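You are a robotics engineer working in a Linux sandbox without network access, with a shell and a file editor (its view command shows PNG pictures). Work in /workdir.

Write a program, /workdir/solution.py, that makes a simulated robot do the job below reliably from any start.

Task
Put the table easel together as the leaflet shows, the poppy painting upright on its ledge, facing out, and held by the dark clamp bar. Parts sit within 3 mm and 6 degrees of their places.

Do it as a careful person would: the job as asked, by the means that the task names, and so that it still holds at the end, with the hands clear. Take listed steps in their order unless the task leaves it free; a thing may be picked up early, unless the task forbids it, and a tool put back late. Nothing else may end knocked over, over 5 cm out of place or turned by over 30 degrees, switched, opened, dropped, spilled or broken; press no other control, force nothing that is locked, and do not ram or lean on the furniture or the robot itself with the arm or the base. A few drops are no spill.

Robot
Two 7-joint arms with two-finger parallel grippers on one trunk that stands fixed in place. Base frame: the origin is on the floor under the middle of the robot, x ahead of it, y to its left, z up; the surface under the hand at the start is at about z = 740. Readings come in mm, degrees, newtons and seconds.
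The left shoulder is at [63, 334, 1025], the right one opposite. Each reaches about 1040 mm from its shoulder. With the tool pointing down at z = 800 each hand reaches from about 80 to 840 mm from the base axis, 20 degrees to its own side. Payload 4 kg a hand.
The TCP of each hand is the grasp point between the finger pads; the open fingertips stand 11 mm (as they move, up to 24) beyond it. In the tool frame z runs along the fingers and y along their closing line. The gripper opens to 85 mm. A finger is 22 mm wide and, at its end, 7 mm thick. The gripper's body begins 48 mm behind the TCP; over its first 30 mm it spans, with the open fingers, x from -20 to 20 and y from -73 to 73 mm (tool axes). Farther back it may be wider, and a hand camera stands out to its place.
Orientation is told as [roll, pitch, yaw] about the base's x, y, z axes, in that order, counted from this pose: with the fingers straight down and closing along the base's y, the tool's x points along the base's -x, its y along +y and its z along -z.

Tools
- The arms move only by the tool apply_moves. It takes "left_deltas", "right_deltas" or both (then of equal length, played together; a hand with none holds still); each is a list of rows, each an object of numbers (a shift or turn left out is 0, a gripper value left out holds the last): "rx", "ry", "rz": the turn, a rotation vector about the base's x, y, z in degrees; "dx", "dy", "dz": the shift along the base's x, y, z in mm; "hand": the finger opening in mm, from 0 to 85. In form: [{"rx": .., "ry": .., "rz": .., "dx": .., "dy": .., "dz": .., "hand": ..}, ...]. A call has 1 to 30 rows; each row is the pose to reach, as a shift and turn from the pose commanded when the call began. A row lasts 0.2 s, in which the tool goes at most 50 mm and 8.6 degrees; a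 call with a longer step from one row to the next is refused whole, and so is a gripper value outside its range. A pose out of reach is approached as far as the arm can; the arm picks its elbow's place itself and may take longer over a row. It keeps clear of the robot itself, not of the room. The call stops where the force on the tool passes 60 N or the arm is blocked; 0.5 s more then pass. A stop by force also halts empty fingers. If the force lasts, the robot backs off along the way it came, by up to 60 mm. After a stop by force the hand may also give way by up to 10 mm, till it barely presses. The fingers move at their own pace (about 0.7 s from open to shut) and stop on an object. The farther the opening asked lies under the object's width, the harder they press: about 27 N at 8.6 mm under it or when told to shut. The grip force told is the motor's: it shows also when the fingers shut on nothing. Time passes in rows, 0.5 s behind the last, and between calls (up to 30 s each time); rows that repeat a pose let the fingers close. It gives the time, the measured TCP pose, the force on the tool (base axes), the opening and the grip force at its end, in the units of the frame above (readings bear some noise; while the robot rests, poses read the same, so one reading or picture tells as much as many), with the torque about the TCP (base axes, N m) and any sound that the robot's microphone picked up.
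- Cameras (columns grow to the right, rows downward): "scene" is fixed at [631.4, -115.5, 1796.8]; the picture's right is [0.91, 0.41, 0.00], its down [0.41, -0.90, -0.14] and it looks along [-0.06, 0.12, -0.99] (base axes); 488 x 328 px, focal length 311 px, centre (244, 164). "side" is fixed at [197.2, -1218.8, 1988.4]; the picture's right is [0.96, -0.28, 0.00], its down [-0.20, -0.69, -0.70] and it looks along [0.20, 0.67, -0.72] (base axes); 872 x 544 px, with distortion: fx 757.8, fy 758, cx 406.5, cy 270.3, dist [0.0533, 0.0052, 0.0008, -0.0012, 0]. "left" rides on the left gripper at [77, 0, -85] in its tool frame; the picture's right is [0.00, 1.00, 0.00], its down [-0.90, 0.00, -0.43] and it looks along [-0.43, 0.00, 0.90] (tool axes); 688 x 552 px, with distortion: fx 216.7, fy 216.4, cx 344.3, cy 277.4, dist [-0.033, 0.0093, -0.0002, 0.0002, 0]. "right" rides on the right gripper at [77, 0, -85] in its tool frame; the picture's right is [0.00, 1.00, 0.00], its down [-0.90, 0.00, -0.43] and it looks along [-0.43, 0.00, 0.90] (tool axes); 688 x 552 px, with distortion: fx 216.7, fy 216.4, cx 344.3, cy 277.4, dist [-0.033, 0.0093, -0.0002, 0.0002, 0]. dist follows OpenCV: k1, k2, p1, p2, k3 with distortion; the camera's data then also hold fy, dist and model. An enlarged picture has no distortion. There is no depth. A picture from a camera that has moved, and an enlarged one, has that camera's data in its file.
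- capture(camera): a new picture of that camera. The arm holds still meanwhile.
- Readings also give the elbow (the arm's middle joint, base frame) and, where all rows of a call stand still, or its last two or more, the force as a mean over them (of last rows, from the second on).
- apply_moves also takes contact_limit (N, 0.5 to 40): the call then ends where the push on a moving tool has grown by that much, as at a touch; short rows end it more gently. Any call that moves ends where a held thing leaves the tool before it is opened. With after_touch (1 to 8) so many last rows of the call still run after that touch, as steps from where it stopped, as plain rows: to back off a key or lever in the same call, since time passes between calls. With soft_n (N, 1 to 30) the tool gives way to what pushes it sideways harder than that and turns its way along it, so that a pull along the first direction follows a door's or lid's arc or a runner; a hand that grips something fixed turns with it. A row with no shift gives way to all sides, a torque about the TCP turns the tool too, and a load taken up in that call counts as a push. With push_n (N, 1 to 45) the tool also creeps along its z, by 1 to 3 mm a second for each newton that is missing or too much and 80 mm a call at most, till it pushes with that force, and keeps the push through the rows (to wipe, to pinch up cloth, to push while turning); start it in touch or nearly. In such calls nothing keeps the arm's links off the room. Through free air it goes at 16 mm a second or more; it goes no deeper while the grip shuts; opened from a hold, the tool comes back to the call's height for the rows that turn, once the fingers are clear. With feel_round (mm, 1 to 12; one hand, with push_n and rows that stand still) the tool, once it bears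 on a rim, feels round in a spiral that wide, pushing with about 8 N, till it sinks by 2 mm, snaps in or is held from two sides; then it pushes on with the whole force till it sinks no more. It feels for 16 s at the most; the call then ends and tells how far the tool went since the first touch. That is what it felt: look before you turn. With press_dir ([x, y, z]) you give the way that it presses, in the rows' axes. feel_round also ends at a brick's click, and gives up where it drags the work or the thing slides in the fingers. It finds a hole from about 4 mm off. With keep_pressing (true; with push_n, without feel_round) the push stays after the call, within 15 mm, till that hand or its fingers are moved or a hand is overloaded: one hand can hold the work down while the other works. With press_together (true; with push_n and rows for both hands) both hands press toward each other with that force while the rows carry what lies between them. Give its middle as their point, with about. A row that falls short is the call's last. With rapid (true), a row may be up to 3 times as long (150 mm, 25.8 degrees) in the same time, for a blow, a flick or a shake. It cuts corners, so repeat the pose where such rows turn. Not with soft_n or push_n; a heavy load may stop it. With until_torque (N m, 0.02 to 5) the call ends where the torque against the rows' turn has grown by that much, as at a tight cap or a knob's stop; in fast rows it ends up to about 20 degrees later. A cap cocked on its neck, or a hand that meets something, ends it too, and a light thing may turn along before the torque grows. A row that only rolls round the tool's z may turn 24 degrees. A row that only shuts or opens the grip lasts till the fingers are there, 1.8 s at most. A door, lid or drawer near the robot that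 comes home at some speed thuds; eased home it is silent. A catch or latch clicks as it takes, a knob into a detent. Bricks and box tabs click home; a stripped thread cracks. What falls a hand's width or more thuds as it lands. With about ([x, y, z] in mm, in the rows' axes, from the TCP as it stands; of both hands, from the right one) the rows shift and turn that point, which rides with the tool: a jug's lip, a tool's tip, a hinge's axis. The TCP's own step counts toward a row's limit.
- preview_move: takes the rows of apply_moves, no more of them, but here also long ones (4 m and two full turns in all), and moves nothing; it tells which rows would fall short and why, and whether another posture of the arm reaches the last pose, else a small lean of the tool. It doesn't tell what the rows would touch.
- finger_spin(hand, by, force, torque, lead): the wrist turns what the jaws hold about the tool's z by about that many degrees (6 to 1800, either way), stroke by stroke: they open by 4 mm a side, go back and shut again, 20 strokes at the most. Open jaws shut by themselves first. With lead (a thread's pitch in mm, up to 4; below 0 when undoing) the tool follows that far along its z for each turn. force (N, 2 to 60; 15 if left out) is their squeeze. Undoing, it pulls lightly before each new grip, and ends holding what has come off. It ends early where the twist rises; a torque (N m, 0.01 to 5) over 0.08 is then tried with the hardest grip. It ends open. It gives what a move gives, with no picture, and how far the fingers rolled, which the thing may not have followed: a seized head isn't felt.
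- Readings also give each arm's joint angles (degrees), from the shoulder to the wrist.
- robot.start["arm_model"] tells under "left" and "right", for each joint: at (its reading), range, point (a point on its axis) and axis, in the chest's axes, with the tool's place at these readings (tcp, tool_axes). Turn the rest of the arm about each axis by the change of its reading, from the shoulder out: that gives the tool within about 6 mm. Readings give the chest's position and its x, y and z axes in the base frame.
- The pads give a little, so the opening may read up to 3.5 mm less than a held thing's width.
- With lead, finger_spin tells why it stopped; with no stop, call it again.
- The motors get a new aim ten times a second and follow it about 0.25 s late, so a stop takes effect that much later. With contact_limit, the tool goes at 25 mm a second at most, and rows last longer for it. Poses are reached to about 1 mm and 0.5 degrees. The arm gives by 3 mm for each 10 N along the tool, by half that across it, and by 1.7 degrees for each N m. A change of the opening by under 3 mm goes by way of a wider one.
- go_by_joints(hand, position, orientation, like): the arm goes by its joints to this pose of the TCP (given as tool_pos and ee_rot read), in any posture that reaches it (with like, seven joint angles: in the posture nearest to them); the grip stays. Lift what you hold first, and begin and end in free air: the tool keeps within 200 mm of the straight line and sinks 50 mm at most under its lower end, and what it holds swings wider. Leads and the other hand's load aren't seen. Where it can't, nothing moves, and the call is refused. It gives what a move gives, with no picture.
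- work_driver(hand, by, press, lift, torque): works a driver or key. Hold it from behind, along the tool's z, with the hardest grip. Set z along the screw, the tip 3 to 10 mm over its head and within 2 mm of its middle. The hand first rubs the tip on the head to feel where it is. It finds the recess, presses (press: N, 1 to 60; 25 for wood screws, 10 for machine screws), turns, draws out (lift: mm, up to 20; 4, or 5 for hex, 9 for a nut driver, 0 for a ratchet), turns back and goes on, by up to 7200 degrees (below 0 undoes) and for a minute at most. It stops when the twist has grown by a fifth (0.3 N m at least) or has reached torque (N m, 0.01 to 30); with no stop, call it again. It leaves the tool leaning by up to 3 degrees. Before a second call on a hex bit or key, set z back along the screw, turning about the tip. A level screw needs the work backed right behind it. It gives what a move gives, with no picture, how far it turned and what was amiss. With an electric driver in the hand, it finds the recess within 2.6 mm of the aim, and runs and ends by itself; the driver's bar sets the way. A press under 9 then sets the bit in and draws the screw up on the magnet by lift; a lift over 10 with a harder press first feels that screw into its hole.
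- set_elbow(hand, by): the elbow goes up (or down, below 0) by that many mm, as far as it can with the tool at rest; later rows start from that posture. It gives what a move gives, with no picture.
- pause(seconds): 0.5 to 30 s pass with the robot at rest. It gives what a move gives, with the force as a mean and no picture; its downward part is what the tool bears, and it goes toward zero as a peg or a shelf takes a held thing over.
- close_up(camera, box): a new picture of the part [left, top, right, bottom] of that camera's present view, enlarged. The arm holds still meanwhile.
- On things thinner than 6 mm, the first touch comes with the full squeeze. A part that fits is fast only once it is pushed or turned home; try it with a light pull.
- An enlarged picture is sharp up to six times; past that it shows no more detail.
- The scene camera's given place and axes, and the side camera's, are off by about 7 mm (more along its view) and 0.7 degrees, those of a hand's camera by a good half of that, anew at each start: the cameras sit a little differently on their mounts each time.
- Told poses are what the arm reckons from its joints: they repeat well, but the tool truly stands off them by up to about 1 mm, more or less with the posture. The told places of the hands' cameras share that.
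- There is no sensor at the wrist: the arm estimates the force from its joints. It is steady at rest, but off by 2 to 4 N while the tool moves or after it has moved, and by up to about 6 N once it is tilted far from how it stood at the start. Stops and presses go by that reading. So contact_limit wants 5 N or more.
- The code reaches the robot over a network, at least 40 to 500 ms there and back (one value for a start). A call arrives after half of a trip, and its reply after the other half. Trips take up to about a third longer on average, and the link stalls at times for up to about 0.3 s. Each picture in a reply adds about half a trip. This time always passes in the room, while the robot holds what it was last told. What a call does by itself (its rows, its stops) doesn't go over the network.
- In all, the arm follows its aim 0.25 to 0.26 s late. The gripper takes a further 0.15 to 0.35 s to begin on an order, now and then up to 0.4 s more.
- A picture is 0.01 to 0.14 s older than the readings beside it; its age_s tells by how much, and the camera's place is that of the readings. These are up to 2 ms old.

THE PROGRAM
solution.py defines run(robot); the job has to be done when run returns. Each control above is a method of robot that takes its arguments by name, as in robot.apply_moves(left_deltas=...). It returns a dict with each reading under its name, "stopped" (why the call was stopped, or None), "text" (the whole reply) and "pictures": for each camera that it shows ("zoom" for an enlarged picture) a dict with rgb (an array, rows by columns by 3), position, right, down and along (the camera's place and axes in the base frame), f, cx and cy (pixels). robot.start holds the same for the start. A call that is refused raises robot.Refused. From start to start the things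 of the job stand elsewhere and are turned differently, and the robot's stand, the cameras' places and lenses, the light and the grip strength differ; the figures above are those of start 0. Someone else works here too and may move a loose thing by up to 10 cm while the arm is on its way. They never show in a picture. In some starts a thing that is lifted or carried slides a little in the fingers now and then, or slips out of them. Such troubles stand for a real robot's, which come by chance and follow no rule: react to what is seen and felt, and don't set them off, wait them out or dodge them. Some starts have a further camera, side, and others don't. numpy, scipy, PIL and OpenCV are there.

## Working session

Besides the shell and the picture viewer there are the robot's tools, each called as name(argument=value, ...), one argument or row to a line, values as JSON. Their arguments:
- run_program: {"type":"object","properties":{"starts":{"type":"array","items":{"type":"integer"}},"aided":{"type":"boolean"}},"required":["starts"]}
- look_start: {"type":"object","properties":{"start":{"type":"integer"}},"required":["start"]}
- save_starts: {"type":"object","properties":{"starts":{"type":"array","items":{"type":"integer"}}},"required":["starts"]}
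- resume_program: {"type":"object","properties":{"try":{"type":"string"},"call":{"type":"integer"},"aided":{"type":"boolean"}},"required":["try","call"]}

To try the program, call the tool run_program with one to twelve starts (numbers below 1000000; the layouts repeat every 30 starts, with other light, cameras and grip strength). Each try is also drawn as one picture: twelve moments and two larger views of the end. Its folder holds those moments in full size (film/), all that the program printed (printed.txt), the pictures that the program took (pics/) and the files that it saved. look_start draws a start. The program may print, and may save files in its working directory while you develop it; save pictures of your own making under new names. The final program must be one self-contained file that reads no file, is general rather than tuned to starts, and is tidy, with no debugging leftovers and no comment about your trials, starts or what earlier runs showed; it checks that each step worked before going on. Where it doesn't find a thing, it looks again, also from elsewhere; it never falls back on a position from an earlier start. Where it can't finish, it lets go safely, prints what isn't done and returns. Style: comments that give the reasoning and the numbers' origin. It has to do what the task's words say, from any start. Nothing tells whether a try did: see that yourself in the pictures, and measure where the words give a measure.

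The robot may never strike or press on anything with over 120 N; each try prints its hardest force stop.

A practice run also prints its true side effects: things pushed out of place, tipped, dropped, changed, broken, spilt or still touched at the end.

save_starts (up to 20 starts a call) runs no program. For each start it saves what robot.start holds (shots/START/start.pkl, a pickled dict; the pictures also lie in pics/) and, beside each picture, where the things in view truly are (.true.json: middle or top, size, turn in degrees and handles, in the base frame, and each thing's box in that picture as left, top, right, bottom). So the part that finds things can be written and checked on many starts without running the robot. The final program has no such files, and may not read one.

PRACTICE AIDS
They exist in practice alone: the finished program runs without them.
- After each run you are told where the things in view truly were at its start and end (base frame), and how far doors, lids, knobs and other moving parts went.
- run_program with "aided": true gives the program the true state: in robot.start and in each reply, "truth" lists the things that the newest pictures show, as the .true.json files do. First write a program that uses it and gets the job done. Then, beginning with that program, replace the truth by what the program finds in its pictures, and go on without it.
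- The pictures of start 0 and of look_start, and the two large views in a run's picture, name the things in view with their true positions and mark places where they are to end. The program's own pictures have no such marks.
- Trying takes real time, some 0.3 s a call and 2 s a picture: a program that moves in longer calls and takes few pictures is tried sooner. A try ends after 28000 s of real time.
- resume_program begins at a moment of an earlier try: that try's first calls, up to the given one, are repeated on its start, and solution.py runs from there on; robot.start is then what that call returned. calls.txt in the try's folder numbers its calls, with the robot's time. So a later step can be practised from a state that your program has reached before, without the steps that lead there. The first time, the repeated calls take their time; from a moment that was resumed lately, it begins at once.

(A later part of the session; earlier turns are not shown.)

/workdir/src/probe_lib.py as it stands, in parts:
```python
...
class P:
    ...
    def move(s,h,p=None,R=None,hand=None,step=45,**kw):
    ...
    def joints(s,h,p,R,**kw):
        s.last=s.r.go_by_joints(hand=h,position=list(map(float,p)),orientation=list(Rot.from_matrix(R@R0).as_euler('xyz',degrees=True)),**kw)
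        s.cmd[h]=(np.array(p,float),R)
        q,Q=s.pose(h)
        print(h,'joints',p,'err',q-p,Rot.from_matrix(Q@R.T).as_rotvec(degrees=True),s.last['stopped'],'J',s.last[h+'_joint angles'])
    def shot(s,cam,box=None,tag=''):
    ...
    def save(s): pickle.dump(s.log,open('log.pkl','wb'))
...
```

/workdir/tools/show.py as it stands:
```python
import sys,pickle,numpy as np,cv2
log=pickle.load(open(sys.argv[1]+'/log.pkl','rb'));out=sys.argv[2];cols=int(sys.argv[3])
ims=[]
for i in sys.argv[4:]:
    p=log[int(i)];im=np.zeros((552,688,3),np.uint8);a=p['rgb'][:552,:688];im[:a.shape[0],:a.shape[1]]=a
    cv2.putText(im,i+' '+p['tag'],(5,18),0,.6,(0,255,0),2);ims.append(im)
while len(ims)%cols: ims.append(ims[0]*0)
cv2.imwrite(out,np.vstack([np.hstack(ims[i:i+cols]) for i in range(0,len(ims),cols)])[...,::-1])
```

View /workdir/v/a.png

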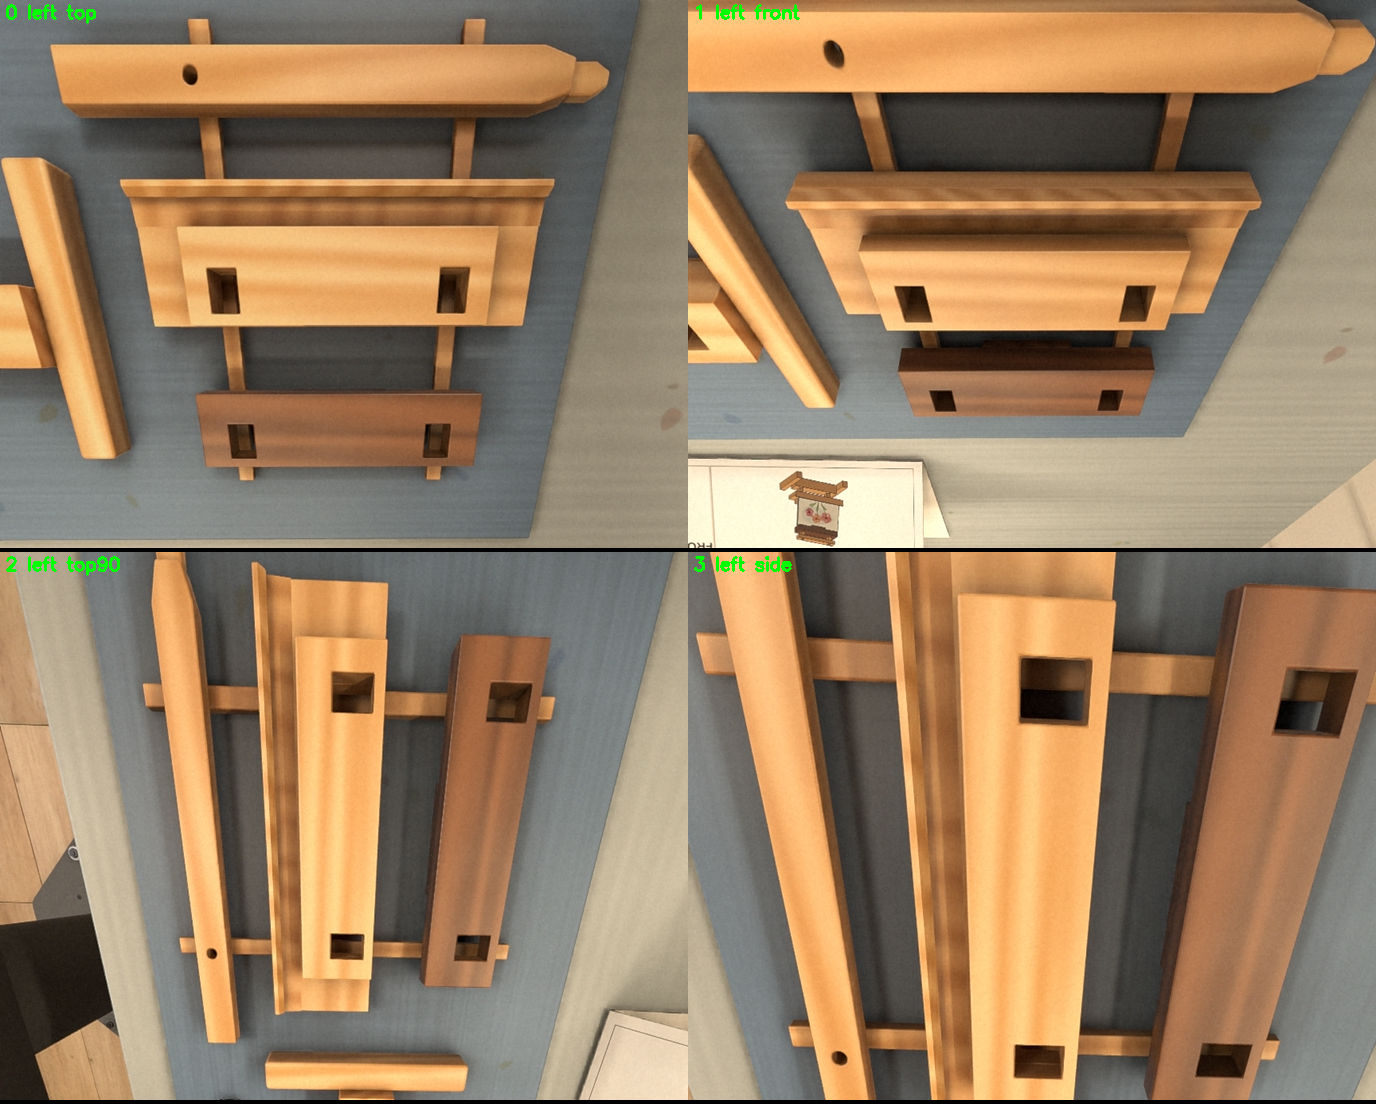

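View /workdir/v/b.png

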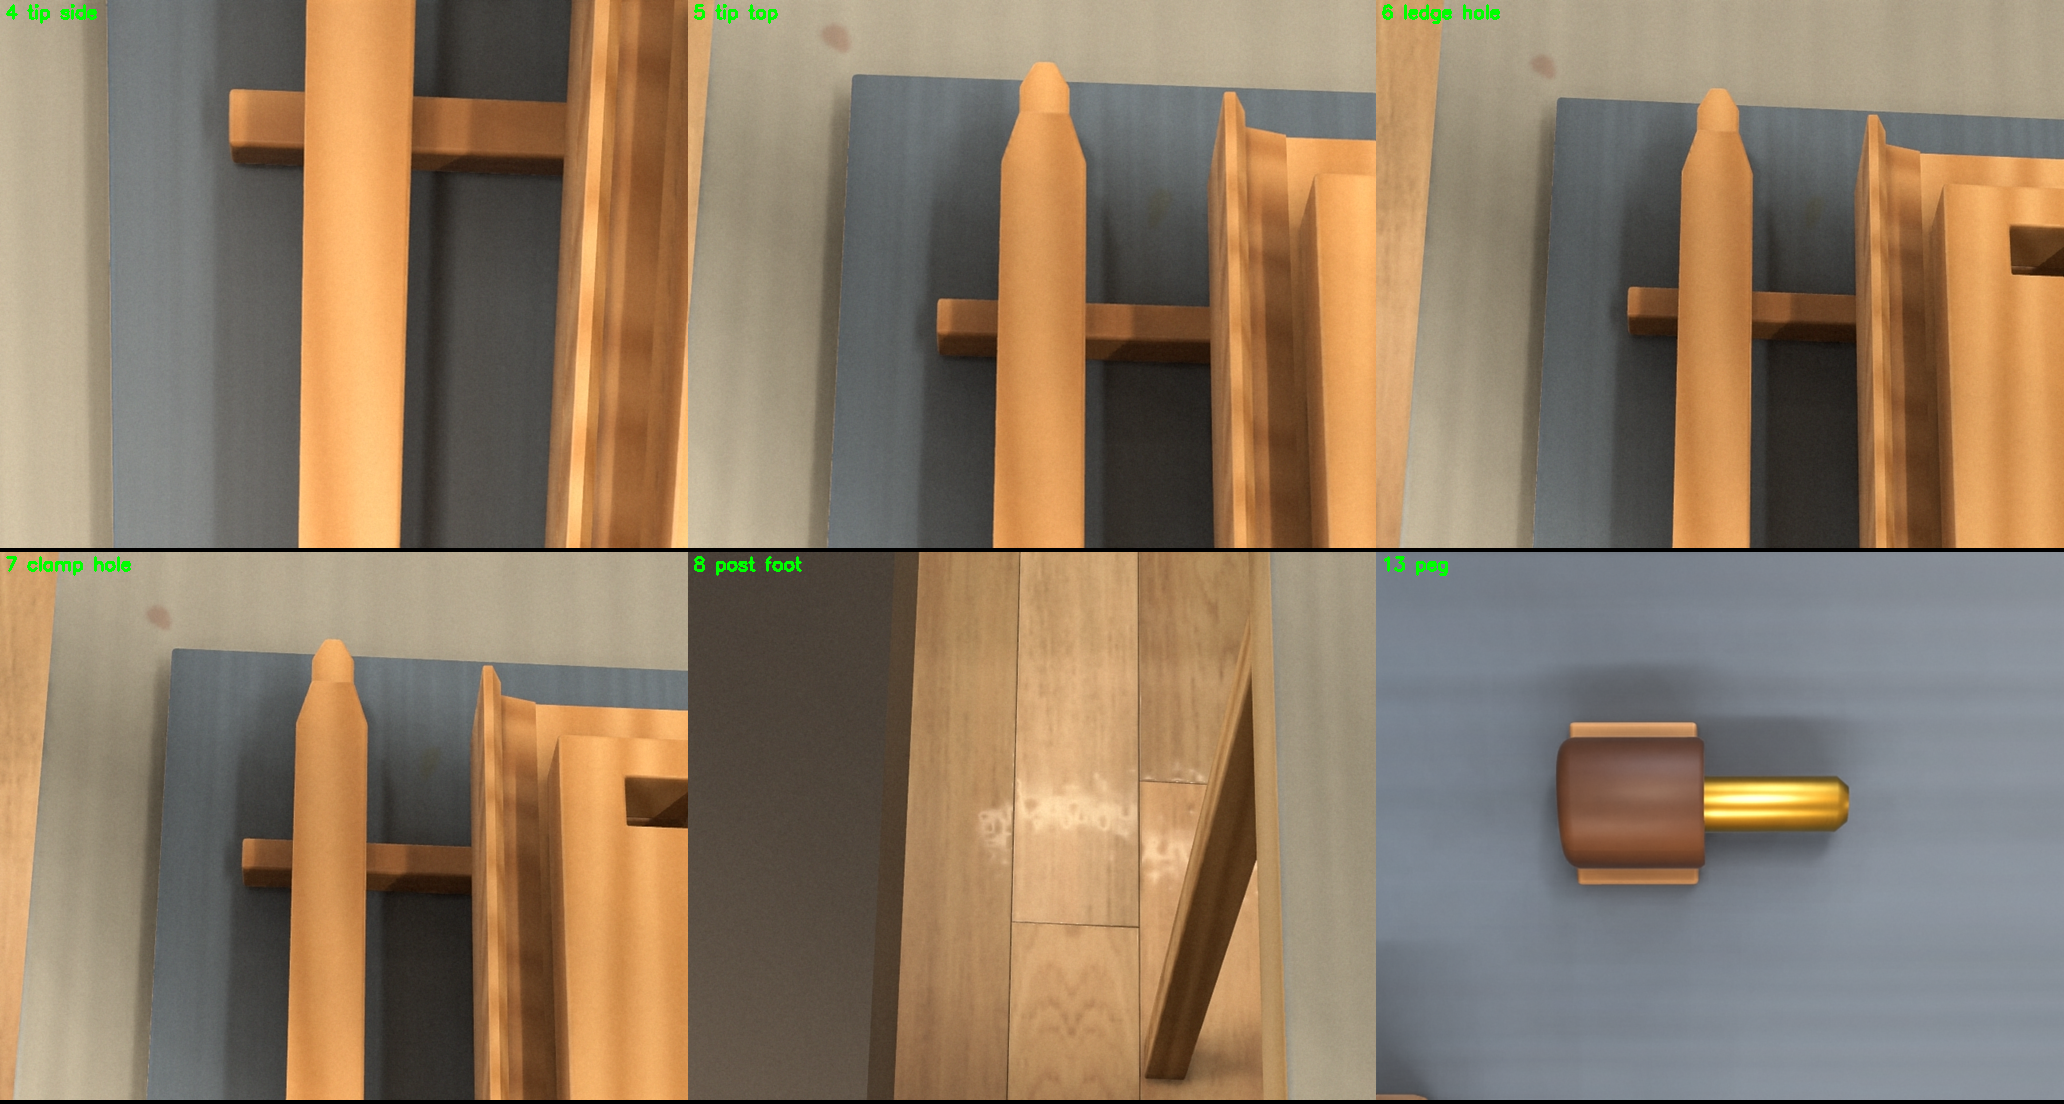

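View /workdir/v/c.png

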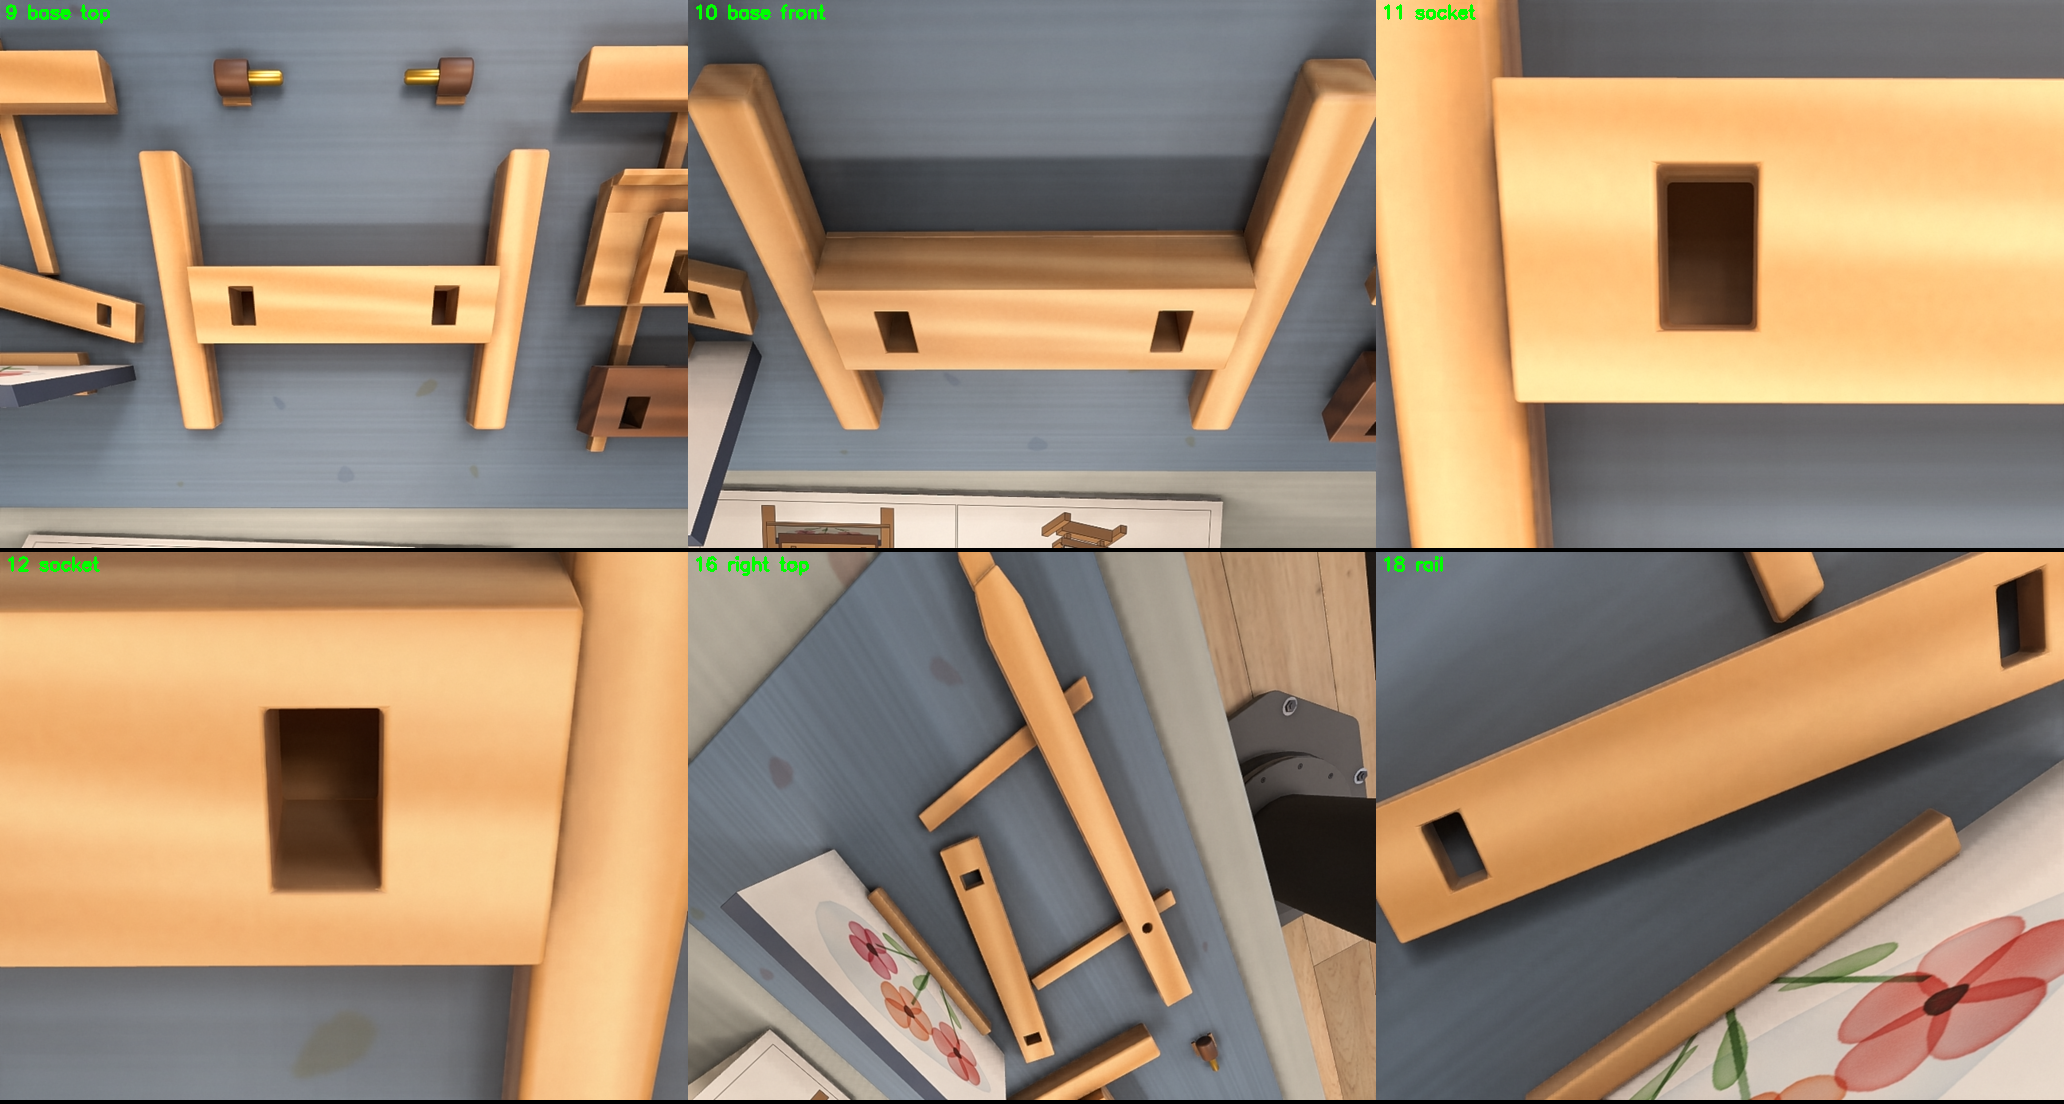

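```bash
cd /workdir; cat > src/a_geom.py <<'E'
import itertools

import cv2
import numpy as np
from scipy.spatial import ConvexHull
from scipy.spatial.transform import Rotation

# ---------------------------------------------------------------------------
# Poses: 4x4 matrices in mm; angles in degrees
# ---------------------------------------------------------------------------


def unit(v):
    v = np.asarray(v, float)
    return v / np.maximum(np.linalg.norm(v, axis=-1, keepdims=True), 1e-12)


def pose(axes=np.eye(3), at=(0, 0, 0)):
    T = np.eye(4)
    T[:3, :3], T[:3, 3] = axes, at
    return T


def shift(x=0.0, y=0.0, z=0.0):
    return pose(at=(x, y, z))


def turn(x=0.0, y=0.0, z=0.0):
    """The turn by a rotation vector."""
    return pose(Rotation.from_rotvec([x, y, z], degrees=True).as_matrix())


def inv(T):
    return pose(T[:3, :3].T, -T[:3, :3].T @ T[:3, 3])


def apply(T, points):
    return np.asarray(points, float) @ T[:3, :3].T + T[:3, 3]


def rotvec(R):
    return Rotation.from_matrix(R).as_rotvec(degrees=True)


def gap(A, B):
    """Shift and rotation vector (base axes) that lead from pose A to pose B."""
    return np.r_[B[:3, 3] - A[:3, 3], rotvec(B[:3, :3] @ A[:3, :3].T)]


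def apart(A, B):
    """Distance and angle between two poses."""
    g = gap(A, B)
    return np.linalg.norm(g[:3]), np.linalg.norm(g[3:])


def moved(A, g):
    """The inverse of gap()."""
    return pose(turn(*g[3:])[:3, :3] @ A[:3, :3], A[:3, 3] + g[:3])


def between(A, B, mm, degrees):
    """Poses from A (left out) to B, in equal steps no longer than given."""
    dist, angle = apart(A, B)
    n = int(max(1, np.ceil(dist / mm), np.ceil(angle / degrees)))
    g = gap(A, B)
    return [moved(A, g * i / n) for i in range(1, n + 1)]


def through(poses, mm, degrees):
    return [T for A, B in zip(poses, poses[1:]) for T in between(A, B, mm, degrees)]


DOWN = pose(np.diag([-1.0, 1.0, -1.0]))  # the tool at roll = pitch = yaw = 0


E
cat > src/d_kin.py <<'E'
# ---------------------------------------------------------------------------
# The arm's kinematics, to choose postures that stay clear of the joint limits
# ---------------------------------------------------------------------------


class Chain:
    def __init__(self, model, chest):
        self.zero = np.array(model["at"], float)
        self.low, self.high = np.array(model["range"], float).T
        self.points = apply(chest, model["point"])
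        self.axes = unit(model["axis"]) @ chest[:3, :3].T
        axes = Rotation.from_matrix(np.array(model["tool_axes"]).T).as_matrix()
        self.tool = chest @ pose(axes, model["tcp"])
        self.cross = np.array([np.cross(np.eye(3), a) for a in self.axes])

    def forward(self, q):
        """For rows of joint angles: tool poses, joint points and joint axes."""
        angle = np.radians(q - self.zero)[:, :, None, None]
        turns = np.eye(3) + np.sin(angle) * self.cross + (1 - np.cos(angle)) * (self.cross @ self.cross)
        R, t = np.tile(np.eye(3), (len(q), 1, 1)), np.zeros((len(q), 3))
        points, axes = [], []
        for i in range(7):
            points.append(R @ self.points[i] + t)
            axes.append(R @ self.axes[i])
            R = R @ turns[:, i]
            t = points[-1] - R @ self.points[i]
        T = np.tile(np.eye(4), (len(q), 1, 1))
        T[:, :3, :3], T[:, :3, 3] = R, t
        return T @ self.tool, np.stack(points, 1), np.stack(axes, 1)

    def solve(self, goal, q, rounds):
        """Damped least squares from each row of q; gives the angles and which rows got there."""
        for _ in range(rounds):
            T, points, axes = self.forward(q)
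            # 300 mm (the wrist-to-tool length) weigh as much as one radian.
            miss = np.c_[(goal[:3, 3] - T[:, :3, 3]) / 300,
                         np.radians(rotvec(goal[:3, :3] @ T[:, :3, :3].transpose(0, 2, 1)))]
            Jt = np.concatenate([np.cross(axes, T[:, None, :3, 3] - points) / 300, axes], 2)
            step = (Jt @ np.linalg.solve(Jt.transpose(0, 2, 1) @ Jt + 1e-3 * np.eye(6), miss[..., None]))[..., 0]
            step /= np.maximum(1, np.abs(step).max(1, keepdims=True) / 0.5)
            q = np.clip(q + np.degrees(step), self.low, self.high)
        return q, np.linalg.norm(miss, axis=1) < 0.01

    def strain(self, q):
        """Grows near joint limits and the straight wrist, and with a low or inward elbow."""
        room = np.minimum(q - self.low, self.high - q)
        elbow = self.forward(q)[1][:, 3]
        outward = elbow[:, 1] * np.sign(self.points[0, 1])
        return ((np.maximum(0, 1 - room / 30) ** 2).sum(1) * 10
                + np.maximum(0, 1 - np.abs(q[:, 5]) / 25) ** 2 * 5
                + np.maximum(0, 1 - (elbow[:, 2] - self.points[1, 2]) / 400) ** 2 * 5
                + np.maximum(0, 1 - outward / 330) ** 2 * 5)

    def postures(self, path):
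        """Postures at path[0] from which the whole path can be followed, with their strain, best first."""
        seeds = np.array([[a, 35, b, 90, c, d, e]
                          for a, b in ((-40, -60), (0, -30), (20, 0), (40, 30), (80, 60))
                          for c, d in ((0, 60), (90, 60), (-90, 60), (0, -50))
                          for e in (-120, 0, 120)], float)
        first, ok = self.solve(path[0], seeds, 30)
        first = first[ok]
        worst = self.follow(first, path)[1] if len(first) else np.zeros(0)
        order = [i for i in np.argsort(worst) if np.isfinite(worst[i])]
        return first[order], worst[order]

    def follow(self, q, path):
        """Tracks a path from each row of q: the last angles and the worst strain (inf if it falls short)."""
        worst = self.strain(q)
        for T in through(path, 60, 15):
            q, ok = self.solve(T, q, 4)
            worst = np.where(ok, np.maximum(worst, self.strain(q)), np.inf)
        return q, worst


E
cat > /tmp/t.py <<'E'
exec(open('src/a_geom.py').read()+open('src/d_kin.py').read())
import pickle,time
np.set_printoptions(precision=1,suppress=True,linewidth=200)
d=pickle.load(open('shots/3/start.pkl','rb'))
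chest=pose(np.array(d['chest axes']).T,d['chest position'])
C={h:Chain(d['arm_model'][h],chest) for h in('left','right')}
log=pickle.load(open('runs/007_start3/log.pkl','rb'))
for p in log[::2]:
    h=p['cam'];T=C[h].forward(np.array([p['joints'][h]]))[0][0]
    print(h,gap(T,pose(p['tool'][h][1],p['tool'][h][0])))
for B in ([425,-85],[425,115],[575,-85],[575,115]):
  for h,s in(('left',1),('right',-1)):
    E=shift(*B,748)
    pick=E@shift(-105,254*s,15)@turn(x=-45*s)@turn(z=90*s)@DOWN
    up=shift(z=200)@pick
    for sg in(1,-1):
        ins=pose((pick@turn(z=180))[:3,:3],apply(E,[0,60*s,140]))
        t=time.time();q,w=C[h].postures([up,pick,up,up@turn(z=90*sg),shift(z=60)@ins,ins])
        print(B,h,sg,pick[:3,0],pick[:3,2],len(q),q[:1],w[:1],round(time.time()-t,2))
E
python3 /tmp/t.py
```

```text
left [-0.1  0.6  0.1  0.  -0.   0.1]
left [ 0.   0.2  0.5  0.   0.  -0.1]
left [-0.4 -0.5  0.  -0.1  0.1 -0. ]
left [ 0.4  0.1  0.3  0.  -0.1  0. ]
left [-0.4  0.  -0.   0.1  0.1 -0.1]
right [ 0.3 -0.3  0.  -0.1  0.  -0.1]
right [ 0.   0.4  0.2 -0.   0.   0. ]
right [ 0.4 -0.   0.3  0.  -0.   0. ]
right [ 0.3 -0.3  0.2 -0.   0.  -0. ]
right [ 0.3 -0.2  0.4  0.   0.  -0. ]
left [-0.1  0.4  0.   0.  -0.  -0. ]
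right [ 0.  -0.1  0.3 -0.  -0.   0. ]
[425, -85] left 1 [-0.  -0.7  0.7] [ 0.  -0.7 -0.7] 13 [[-16.2  11.5  -4.1 132.8 128.4 -60.4 -41.3]] [7.4] 0.06
[425, -85] left -1 [-0.  -0.7  0.7] [ 0.  -0.7 -0.7] 16 [[ -67.5   58.4 -100.   131.4   28.9   38.8   44.7]] [12.6] 0.06
[425, -85] right 1 [-0.   0.7  0.7] [ 0.   0.7 -0.7] 21 [[-73.5  26.  -42.7 118.8 -22.2  67.9 133.3]] [1.9] 0.05
[425, -85] right -1 [-0.   0.7  0.7] [ 0.   0.7 -0.7] 9 [[-45.7  19.9  -5.6 119.6 147.9 -75.4 -31.9]] [1.8] 0.05
[425, 115] left 1 [-0.  -0.7  0.7] [ 0.  -0.7 -0.7] 12 [[-36.1  21.7  11.4 116.5 147.2 -81.3 -25.2]] [1.1] 0.05
[425, 115] left -1 [-0.  -0.7  0.7] [ 0.  -0.7 -0.7] 21 [[-74.9  27.8 -40.8 115.2 -19.7  71.1 134.3]] [1.2] 0.05
[425, 115] right 1 [-0.   0.7  0.7] [ 0.   0.7 -0.7] 14 [[-39.9  14.9 -39.7 132.6 130.  -49.4 -50.8]] [10.3] 0.05
[425, 115] right -1 [-0.   0.7  0.7] [ 0.   0.7 -0.7] 12 [[-10.2  11.   -4.5 133.5 124.4 -57.1 -43.6]] [7.9] 0.05
[575, -85] left 1 [-0.  -0.7  0.7] [ 0.  -0.7 -0.7] 8 [[ 10.2  27.8  25.6 108.2 121.9 -74.4 -44.6]] [0.7] 0.05
[575, -85] left -1 [-0.  -0.7  0.7] [ 0.  -0.7 -0.7] 32 [[-26.2  29.3 -25.5 106.9 -40.3  56.8 119.2]] [0.8] 0.05
[575, -85] right 1 [-0.   0.7  0.7] [ 0.   0.7 -0.7] 32 [[-40.4  33.8 -17.   96.3 -32.   74.9 129.6]] [0.8] 0.05
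[575, -85] right -1 [-0.   0.7  0.7] [ 0.   0.7 -0.7] 9 [[ -8.2  34.8  32.1  97.5 130.2 -90.9 -32.2]] [0.9] 0.05
[575, 115] left 1 [-0.  -0.7  0.7] [ 0.  -0.7 -0.7] 9 [[-12.5  36.3  31.1  94.4 131.9 -93.1 -31.2]] [1.] 0.05
[575, 115] left -1 [-0.  -0.7  0.7] [ 0.  -0.7 -0.7] 28 [[-42.3  35.2 -15.7  93.2 -30.6  78.1 131. ]] [0.9] 0.05
[575, 115] right 1 [-0.   0.7  0.7] [ 0.   0.7 -0.7] 32 [[-23.2  29.3 -26.9 107.4 -41.5  53.6 116.9]] [0.9] 0.05
[575, 115] right -1 [-0.   0.7  0.7] [ 0.   0.7 -0.7] 8 [[ 13.2  27.3  23.9 108.7 120.2 -71.4 -47.1]] [0.7] 0.05
```

```bash
cd /workdir; cat >> src/probe_lib.py <<'E'
class Q(P):
    def __init__(s,robot):
        super().__init__(robot); d=robot.start
        chest=pose(np.array(d['chest axes']).T,d['chest position'])
        s.C={h:Chain(d['arm_model'][h],chest) for h in('left','right')}
    def T(s,h): return pose(s.cmd[h][1],s.cmd[h][0])
    def go(s,h,T,**kw):
        q=np.array([s.last[h+'_joint angles']])
        w=s.C[h].follow(q,[s.T(h),T])[1][0]
        if w>10 or apart(s.T(h),T)[1]>170:
            hi=T.copy(); hi[2,3]=max(hi[2,3],1020)
            qs,ws=s.C[h].postures([hi,T])
            if len(qs):
                i=np.argmin(ws+np.abs(qs-q).sum(1)/200)
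                p=s.cmd[h][0].copy(); p[2]=max(p[2],1020); s.move(h,p)
                try: s.joints(h,hi[:3,3],hi[:3,:3],like=list(map(float,qs[i])))
                except s.r.Refused as e: print('REFUSED',e)
                print('   like',qs[i],s.last['clock'])
        s.move(h,T[:3,3],T[:3,:3],**kw)
        if np.linalg.norm(s.pose(h)[0]-T[:3,3])>6: print('SHORT',s.last['text']); s.cmd[h]=s.pose(h)
    def rest(s,h):
        a=s.pose(h)[0]; s.last=s.r.pause(seconds=.5); q,Qq=s.pose(h); print('   rest',q-a,'err',q-s.cmd[h][0],rotvec(Qq@s.cmd[h][1].T))
    def see(s,h,target,az,el,dist,zoom,tag,roll=0):
        """camera at azimuth az, elevation el from target; roll 0: camera below/outside of tool"""
        R=(turn(z=az-180)@turn(y=el-90)@DOWN@turn(z=roll))[:3,:3]
        p=np.array(target,float)-R@np.array([77,0,dist-85.])
        s.go(h,pose(R,p)); s.rest(h)
        v=174;w,hh=344/zoom,276/zoom
        return s.shot(h,[344-w,max(0,v-hh),344+w,v+hh],tag)
E
cat src/a_geom.py src/d_kin.py src/probe_lib.py > solution.py; sed -i 's/^def unit(v):\n    v=np.*//' solution.py; python3 - <<'E'
s=open('/workdir/src/probe_lib.py').read().replace("def unit(v):\n    v=np.asarray(v,float); return v/np.linalg.norm(v)\n","")
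open('/workdir/src/probe_lib.py','w').write(s)
E
cat src/a_geom.py src/d_kin.py src/probe_lib.py > solution.py; cat >> solution.py <<'E'
def run(robot):
    p=Q(robot)
    try:
        B=np.array([475,-85,748.])
        L,Rr='left','right'
        p.go(Rr,shift(430,-350,1100)@turn(z=-90)@DOWN)
        p.see(L,B+[-20,255,25],90,85,280,2,'left top')
        p.see(L,B+[-20,345,25],90,25,230,3,'left side')
        p.see(L,B+[-33,355,25],90,20,200,6,'ledge side')
        p.see(L,B+[57,335,15],110,20,200,5,'clamp side')
        p.see(L,B+[-105,365,15],90,30,170,6,'tip side')
        p.see(L,B+[-105,360,15],90,90,170,6,'tip top')
        p.see(L,B+[-105,360,15],170,35,170,6,'tip front',roll=90)
        p.see(L,B+[-18,315,35],90,90,170,6,'ledge hole')
        p.see(L,B+[62,315,30],90,90,170,6,'clamp hole')
        p.see(L,B+[-105,160,20],90,90,190,5,'post foot')
        for az,el,roll,d in((90,90,0,280),(90,60,0,260),(90,60,180,260),(0,90,0,280),(45,70,0,260),(135,60,90,260),(135,60,0,330)):
            p.see(L,B+[0,0,25],az,el,d,2,'cal',roll)
        p.see(L,B+[0,60,38],90,90,160,6,'socket')
        p.go(L,shift(430,350,1100)@turn(z=-90)@DOWN)
        for az,el,roll,d in((90,90,0,280),(90,65,0,300),(90,60,180,300),(0,90,0,280),(45,70,0,280),(135,60,90,260),(135,60,0,330)):
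            p.see(Rr,B+[0,0,25],-az,el,d,2,'cal',-roll)
        p.see(Rr,B+[0,-60,38],-90,90,160,6,'socket')
        p.see(Rr,B+[-110,-51,7],-90,90,160,6,'peg')
        p.see(Rr,B+[-110,-51,7],-100,40,190,6,'peg side')
        p.see(Rr,B+[-20,-240,25],-90,90,330,2,'right top')
        p.see(Rr,B+[-20,-240,45],-120,55,320,2,'right side')
        p.see(Rr,B+[40,-290,10],-90,40,300,5,'stand')
        p.see(Rr,B+[-25,-272,14],-90,90,260,6,'rail hole')
        p.go(Rr,shift(450,-150,980)@turn(z=180)@DOWN)
        p.see(L,[450,-150,1070],90,0,330,1.7,'gripper side')
        p.go(Rr,shift(450,-150,980)@turn(z=90)@DOWN)
        p.shot(L,[142,12,546,336],'gripper open')
        for o in (50,20,0):
            p.move(Rr,hand=o); p.rest(Rr)
            p.shot(L,[230,50,458,232],'gripper %d'%o)
            p.shot(Rr,None,'fingers')
    finally: p.save()
E
```

```text
(no output)
```

run_program(
  starts=[3],
  aided=true,
)

```text
start 3: the program ran to its end; ended at 211 s after 128 calls; force stops 0; side effects: none; picture: runs/008_start3/film.png
truly, at the start (base frame, mm): easel post middle [370.0, 169.0, 763.0], turned 91.0 degrees; easel peg middle [365.0, -34.0, 755.0], turned -164.0 degrees; easel post middle [370.0, -339.0, 763.0], turned 89.0 degrees; easel peg middle [365.0, -136.0, 755.0], turned -164.0 degrees; easel ledge middle [442.0, 170.0, 770.0], turned -90.0 degrees; poppy painting middle [515.0, -325.0, 808.0], turned -90.0 degrees; dark clamp bar middle [532.0, 170.0, 763.0], turned -90.0 degrees; easel top rail middle [464.0, -299.0, 755.0], turned 76.0 degrees; easel base middle [475.0, -85.0, 767.0], turned -90.0 degrees; table easel drawing board middle [470.0, -85.0, 751.0], turned -90.0 degrees; table easel leaflet middle [749.0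, -151.0, 873.0], turned -92.0 degrees
truly, at the end (base frame, mm): easel post middle [370.0, 169.0, 763.0], turned 91.0 degrees; easel peg middle [365.0, -34.0, 755.0], turned -164.0 degrees; easel post middle [370.0, -339.0, 763.0], turned 89.0 degrees; easel peg middle [365.0, -136.0, 755.0], turned -164.0 degrees; easel ledge middle [442.0, 170.0, 770.0], turned -90.0 degrees; poppy painting middle [515.0, -325.0, 808.0], turned -90.0 degrees; dark clamp bar middle [532.0, 170.0, 763.0], turned -90.0 degrees; easel top rail middle [464.0, -299.0, 755.0], turned 76.0 degrees; easel base middle [475.0, -85.0, 767.0], turned -90.0 degrees; table easel drawing board middle [470.0, -85.0, 751.0], turned -90.0 degrees; table easel leaflet middle [749.0, -151.0, 873.0], turned -92.0 degrees
7.7, 50.2, 7.2, 66.3, -39.3, 101.8, -40.3] 
   rest [-0.1  0.   0. ] err [0.1  0.1  0.02] [-0.2   0.13  0.15]
  shot 30 stand [ 75.97  -0.41 -84.01] keys 5
right move [ 450. -280.  937.] err [ 0.5 -0.9  0.4] [-0.  -0.3 -0.1] None F [-1.1, -0.1, -0.4] open 85.3 0.0 J [22.9, 18.7, 20.7, 106.6, -7.9, 55.8, -88.9] 
   rest [-0.6  0.8  0. ] err [-0.1 -0.1  0.4] [ 0.1 -0.1 -0. ]
  shot 31 rail hole [ 75.65  -0.65 -84.83] keys 5
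right move [ 450. -150.  980.] err [ 0.2 -0.1 -0.3] [-0.2  0.1  0.2] None F [0.4, 0.4, 0.6] open 85.3 0.0 J [23.7, 20.2, -1.3, 94.4, 0.6, 65.6, -25.0] 
left move [ 430.  350. 1100.] err [-0.4 -0.2 -0.4] [0.1 0.  0.3] None F [1.3, 0.6, 0.1] open 85.3 0.1 J [57.0, 17.6, 81.4, 89.7, -17.3, 87.6, -65.6] 
solution.py:225: UserWarning: Gimbal lock detected. Setting third angle to zero since it is not possible to uniquely determine all angles.
  s.go(h,pose(R,p)); s.rest(h)
left joints [ 450.   95. 1147.] err [-0.1  0.4  0.4] [-0.09 -0.04 -0.1 ] None J [-26.0, 30.9, -21.0, 112.3, -77.2, 86.9, -39.5]
   like [-26.2   30.78 -21.2  112.46 -77.27  86.59 -39.6 ] 194.4
left move [ 450.   95. 1147.] err [-0.1  0.3  0.3] [-0.09 -0.05 -0.2 ] None F [-2.6, 0.8, -1.9] open 85.3 0.1 J [-26.0, 30.9, -21.0, 112.3, -77.2, 86.9, -39.5] 
   rest [0. 0. 0.] err [-0.1  0.3  0.3] [-0.   0.  -0.2]
  shot 32 gripper side [ 77.2    0.61 -83.5 ] keys 5
right move [ 450. -150.  980.] err [-0.2  0.4  0.1] [-0.  -0.1  0. ] None F [0.0, 0.6, 1.0] open 85.3 0.0 J [36.9, 20.0, 16.8, 95.2, -6.2, 65.6, -108.5] 
  shot 33 gripper open [ 76.97   0.55 -83.52] keys 5
right move [ 450. -150.  980.] err [-0.1  0.3  0.1] [ 0.  -0.1  0.2] None F [0.0, 1.0, 0.9] open 50.0 0.0 J [36.9, 20.0, 16.8, 95.1, -6.2, 65.7, -108.3] 
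   rest [0. 0. 0.] err [-0.1  0.3  0.1] [ 0.  -0.1  0.2]
  shot 34 gripper 50 [ 77.07   0.55 -83.52] keys 5
  shot 35 fingers [ 75.6   -0.58 -84.8 ] keys 5
right move [ 450. -150.  980.] err [-0.1  0.3  0.1] [ 0.  -0.1  0.2] None F [-0.4, 0.7, 0.8] open 20.0 0.0 J [36.9, 20.0, 16.8, 95.1, -6.2, 65.7, -108.3] 
   rest [0. 0. 0.] err [-0.1  0.3  0.1] [ 0.  -0.1  0.2]
  shot 36 gripper 20 [ 77.07   0.55 -83.52] keys 5
  shot 37 fingers [ 75.6   -0.58 -84.8 ] keys 5
right move [ 450. -150.  980.] err [-0.1  0.3  0.1] [ 0.  -0.1  0.2] None F [-0.2, 1.0, 0.7] open 0.0 29.2 J [36.9, 20.0, 16.8, 95.1, -6.2, 65.7, -108.3] 
   rest [0. 0. 0.] err [-0.1  0.3  0.1] [ 0.  -0.1  0.2]
  shot 38 gripper 0 [ 77.07   0.55 -83.62] keys 5
  shot 39 fingers [ 75.6   -0.58 -84.8 ] keys 5
```

```bash
cd /workdir; cut -c1-170 runs/008_start3/printed.txt | grep -E "shot|rest|REF|SHORT|like|joints \[" | head -90;  python3 tools/show.py runs/008_start3 v/a.png 3 1 2 3 4 5 6; python3 tools/show.py runs/008_start3 v/b.png 3 32 33 34 36 38 37
```

```text
left joints [ 455.    110.29 1020.  ] err [-0.2  -0.49  0.  ] [ 0.  -0.  -0.2] None J [5.5, 22.2, -29.5, 87.1, 6.9, 70.8, -124.9]
   like [   5.86   22.02  -28.87   87.16    6.6    70.72 -124.72] 19.0
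   rest [-0.9  0.6 -0.4] err [-0.6   0.01  0.13] [ 0.  -0.  -0.2]
  shot 0 left top [ 75.93  -0.09 -84.44] keys 5
   rest [-0.2 -0.1 -1.5] err [-0.2   0.23 -0.67] [ 0.1  -0.13 -0.13]
  shot 1 left side [ 76.5    0.38 -84.09] keys 5
   rest [-0.1  0.9 -0.7] err [-0.2   0.57 -0.09] [ 0.1   0.14 -0.08]
  shot 2 ledge side [ 76.44   0.16 -84.05] keys 5
   rest [-0.6 -0.1  0.1] err [-0.45 -0.    0.11] [0.09 0.03 0.1 ]
  shot 3 clamp side [ 76.71   0.27 -83.63] keys 5
   rest [0.4 0.  0. ] err [-0.1   0.09 -0.18] [ 0.1  -0.15 -0.04]
  shot 4 tip side [ 76.17   0.26 -84.15] keys 5
   rest [0.1 0.1 0. ] err [0.2 0.3 0.1] [0. 0. 0.]
  shot 5 tip top [ 76.2   0.  -84.5] keys 5
SHORT clock: 40.9
   rest [ 0.2  0.1 -0.1] err [ 0.2  0.1 -0.1] [ 0.11  0.09 -0.  ]
  shot 6 tip front [ 76.06   0.13 -84.46] keys 5
left joints [ 457.  153. 1020.] err [ 0.1  0.3 -0.6] [-0.   0.2 -0. ] None J [9.9, 20.2, -19.5, 88.1, 6.8, 73.1, -120.3]
   like [  10.95   19.87  -18.09   88.19    6.34   72.95 -119.9 ] 47.0
   rest [-0.1  0.2 -0.2] err [0.  0.  0.2] [-0.   0.1 -0. ]
  shot 7 ledge hole [ 76.     0.25 -84.4 ] keys 5
   rest [0.  0.2 0.7] err [-0.1  0.3  0.2] [-0.   0.1 -0. ]
  shot 8 clamp hole [ 76.    -0.05 -84.6 ] keys 5
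   rest [ 0.2  0.3 -0.4] err [-0.2  0.1 -0.2] [-0.   0.1 -0. ]
  shot 9 post foot [ 75.6    0.25 -84.5 ] keys 5
   rest [ 0.5 -0.3  0.8] err [-0.1 -0.1  0.1] [-0.1  0.1 -0. ]
  shot 10 cal [ 76.15   0.05 -84.53] keys 5
   rest [ 0.  -0.3 -0.2] err [ 0.1  -0.02  0.65] [ 0.1  -0.09 -0.15]
  shot 11 cal [ 76.38   0.17 -83.83] keys 5
left joints [ 475.     69.18 1020.  ] err [ 0.2   0.12 -0.3 ] [-0.1   0.26 -0.05] None J [-11.5, 24.5, -36.9, 93.9, -16.4, 55.9, 76.7]
   like [-11.09  24.14 -36.18  94.03 -16.77  55.81  76.99] 76.0
   rest [0.2 0.2 0.2] err [0.1  0.02 0.15] [-0.1   0.26 -0.05]
  shot 12 cal [ 77.38  -0.22 -84.03] keys 5
   rest [ 0.3  0.1 -0.2] err [-0.4  0.3 -0.1] [ 0.  -0.1  0.1]
  shot 13 cal [ 76.95   0.93 -84.77] keys 5
   rest [0.  0.  0.1] err [0.04 0.14 0.22] [ 0.27 -0.01 -0.17]
  shot 14 cal [ 76.22   0.52 -84.3 ] keys 5
   rest [ 0.  -0.4  0. ] err [ 0.32 -0.02 -0.35] [0.14 0.   0.  ]
  shot 15 cal [ 76.14   0.59 -84.29] keys 5
   rest [-0.1  0.1 -0.2] err [ 0.27  0.13 -0.18] [ 0.14  0.14 -0.2 ]
  shot 16 cal [ 75.97  -0.66 -84.19] keys 5
   rest [ 0.1  0.1 -0.2] err [-0.3 -0.5  0.5] [0.1 0.  0.3]
  shot 17 socket [ 75.95   0.1  -84.47] keys 5
right joints [ 475.   -8. 1020.] err [ 0.3  0.3 -0.1] [-0.1 -0.   0.1] None J [20.7, 34.6, -32.1, 68.5, 17.8, 81.7, -140.6]
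   like [  21.26   34.25  -30.82   68.59   16.95   81.48 -140.1 ] 118.3
   rest [ 0.  -0.1  0.4] err [ 0.2 -0.3  0.2] [0.  0.  0.2]
  shot 18 cal [ 75.8   -0.34 -84.9 ] keys 5
   rest [0.1 0.1 0. ] err [ 0.1   0.38 -0.1 ] [ 0.  -0.   0.2]
  shot 19 cal [ 75.72  -0.14 -84.19] keys 5
right joints [ 475.   -259.18 1020.  ] err [-0.    0.28  0.5 ] [-0.2  0.  -0.1] None J [-43.6, 26.1, -46.9, 94.8, -12.0, 66.9, 94.5]
   like [-43.23  26.06 -46.13  94.75 -12.54  67.11  95.1 ] 136.8
   rest [ 0.  -0.1  0.3] err [-0.   -0.12  0.  ] [-0.2  -0.09 -0.05]
  shot 20 cal [ 77.74   0.65 -84.43] keys 5
   rest [ 0.1 -0.3 -0.1] err [-0.2 -0.2  0.1] [ 0.1 -0.3  0.3]
  shot 21 cal [ 77.65  -1.04 -84.59] keys 5
   rest [-0.1  0.   0.1] err [0.1  0.2  0.42] [ 0.  -0.   0.3]
  shot 22 cal [ 76.16  -0.96 -84.55] keys 5
   rest [ 0.   0.  -0.4] err [ 0.12  0.12 -0.15] [ 0.21  0.07 -0.2 ]
  shot 23 cal [ 76.68  -1.21 -84.45] keys 5
   rest [-0.5  1.2  0.2] err [-0.23  0.17  0.62] [-0.07  0.07 -0.1 ]
  shot 24 cal [ 75.87   0.24 -84.23] keys 5
   rest [-0.2  0.  -0.2] err [ 0.1  0.2 -0.1] [-0.1 -0.   0.2]
  shot 25 socket [ 75.85  -0.34 -84.87] keys 5
   rest [ 0.6 -0.2 -0.4] err [-0.3 -0.3 -0.3] [-0.1 -0.   0.2]
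  shot 26 peg [ 75.75  -0.24 -84.97] keys 5
   rest [ 0.2  0.  -0.4] err [-0.13 -0.13 -0.38] [-0.1   0.02  0.2 ]
  shot 27 peg side [ 76.    -0.16 -83.89] keys 5
   rest [ 0.   0.1 -0.3] err [0.3 0.1 0.4] [-0.2 -0.1 -0.1]
  shot 28 right top [ 76.1   -0.48 -84.93] keys 5
   rest [-0.1 -0.1 -0.2] err [ 0.26  0.01 -0.27] [-0.09  0.24  0.01]
  shot 29 right side [ 75.79   0.19 -84.46] keys 5
   rest [-0.1  0.   0. ] err [0.1  0.1  0.02] [-0.2   0.13  0.15]
  shot 30 stand [ 75.97  -0.41 -84.01] keys 5
   rest [-0.6  0.8  0. ] err [-0.1 -0.1  0.4] [ 0.1 -0.1 -0. ]
  shot 31 rail hole [ 75.65  -0.65 -84.83] keys 5
  s.go(h,pose(R,p)); s.rest(h)
left joints [ 450.   95. 1147.] err [-0.1  0.4  0.4] [-0.09 -0.04 -0.1 ] None J [-26.0, 30.9, -21.0, 112.3, -77.2, 86.9, -39.5]
   like [-26.2   30.78 -21.2  112.46 -77.27  86.59 -39.6 ] 194.4
   rest [0. 0. 0.] err [-0.1  0.3  0.3] [-0.   0.  -0.2]
  shot 32 gripper side [ 77.2    0.61 -83.5 ] keys 5
  shot 33 gripper open [ 76.97   0.55 -83.52] keys 5
   rest [0. 0. 0.] err [-0.1  0.3  0.1] [ 0.  -0.1  0.2]
  shot 34 gripper 50 [ 77.07   0.55 -83.52] keys 5
  shot 35 fingers [ 75.6   -0.58 -84.8 ] keys 5
   rest [0. 0. 0.] err [-0.1  0.3  0.1] [ 0.  -0.1  0.2]
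  shot 36 gripper 20 [ 77.07   0.55 -83.52] keys 5
  shot 37 fingers [ 75.6   -0.58 -84.8 ] keys 5
   rest [0. 0. 0.] err [-0.1  0.3  0.1] [ 0.  -0.1  0.2]
  shot 38 gripper 0 [ 77.07   0.55 -83.62] keys 5
  shot 39 fingers [ 75.6   -0.58 -84.8 ] keys 5
```

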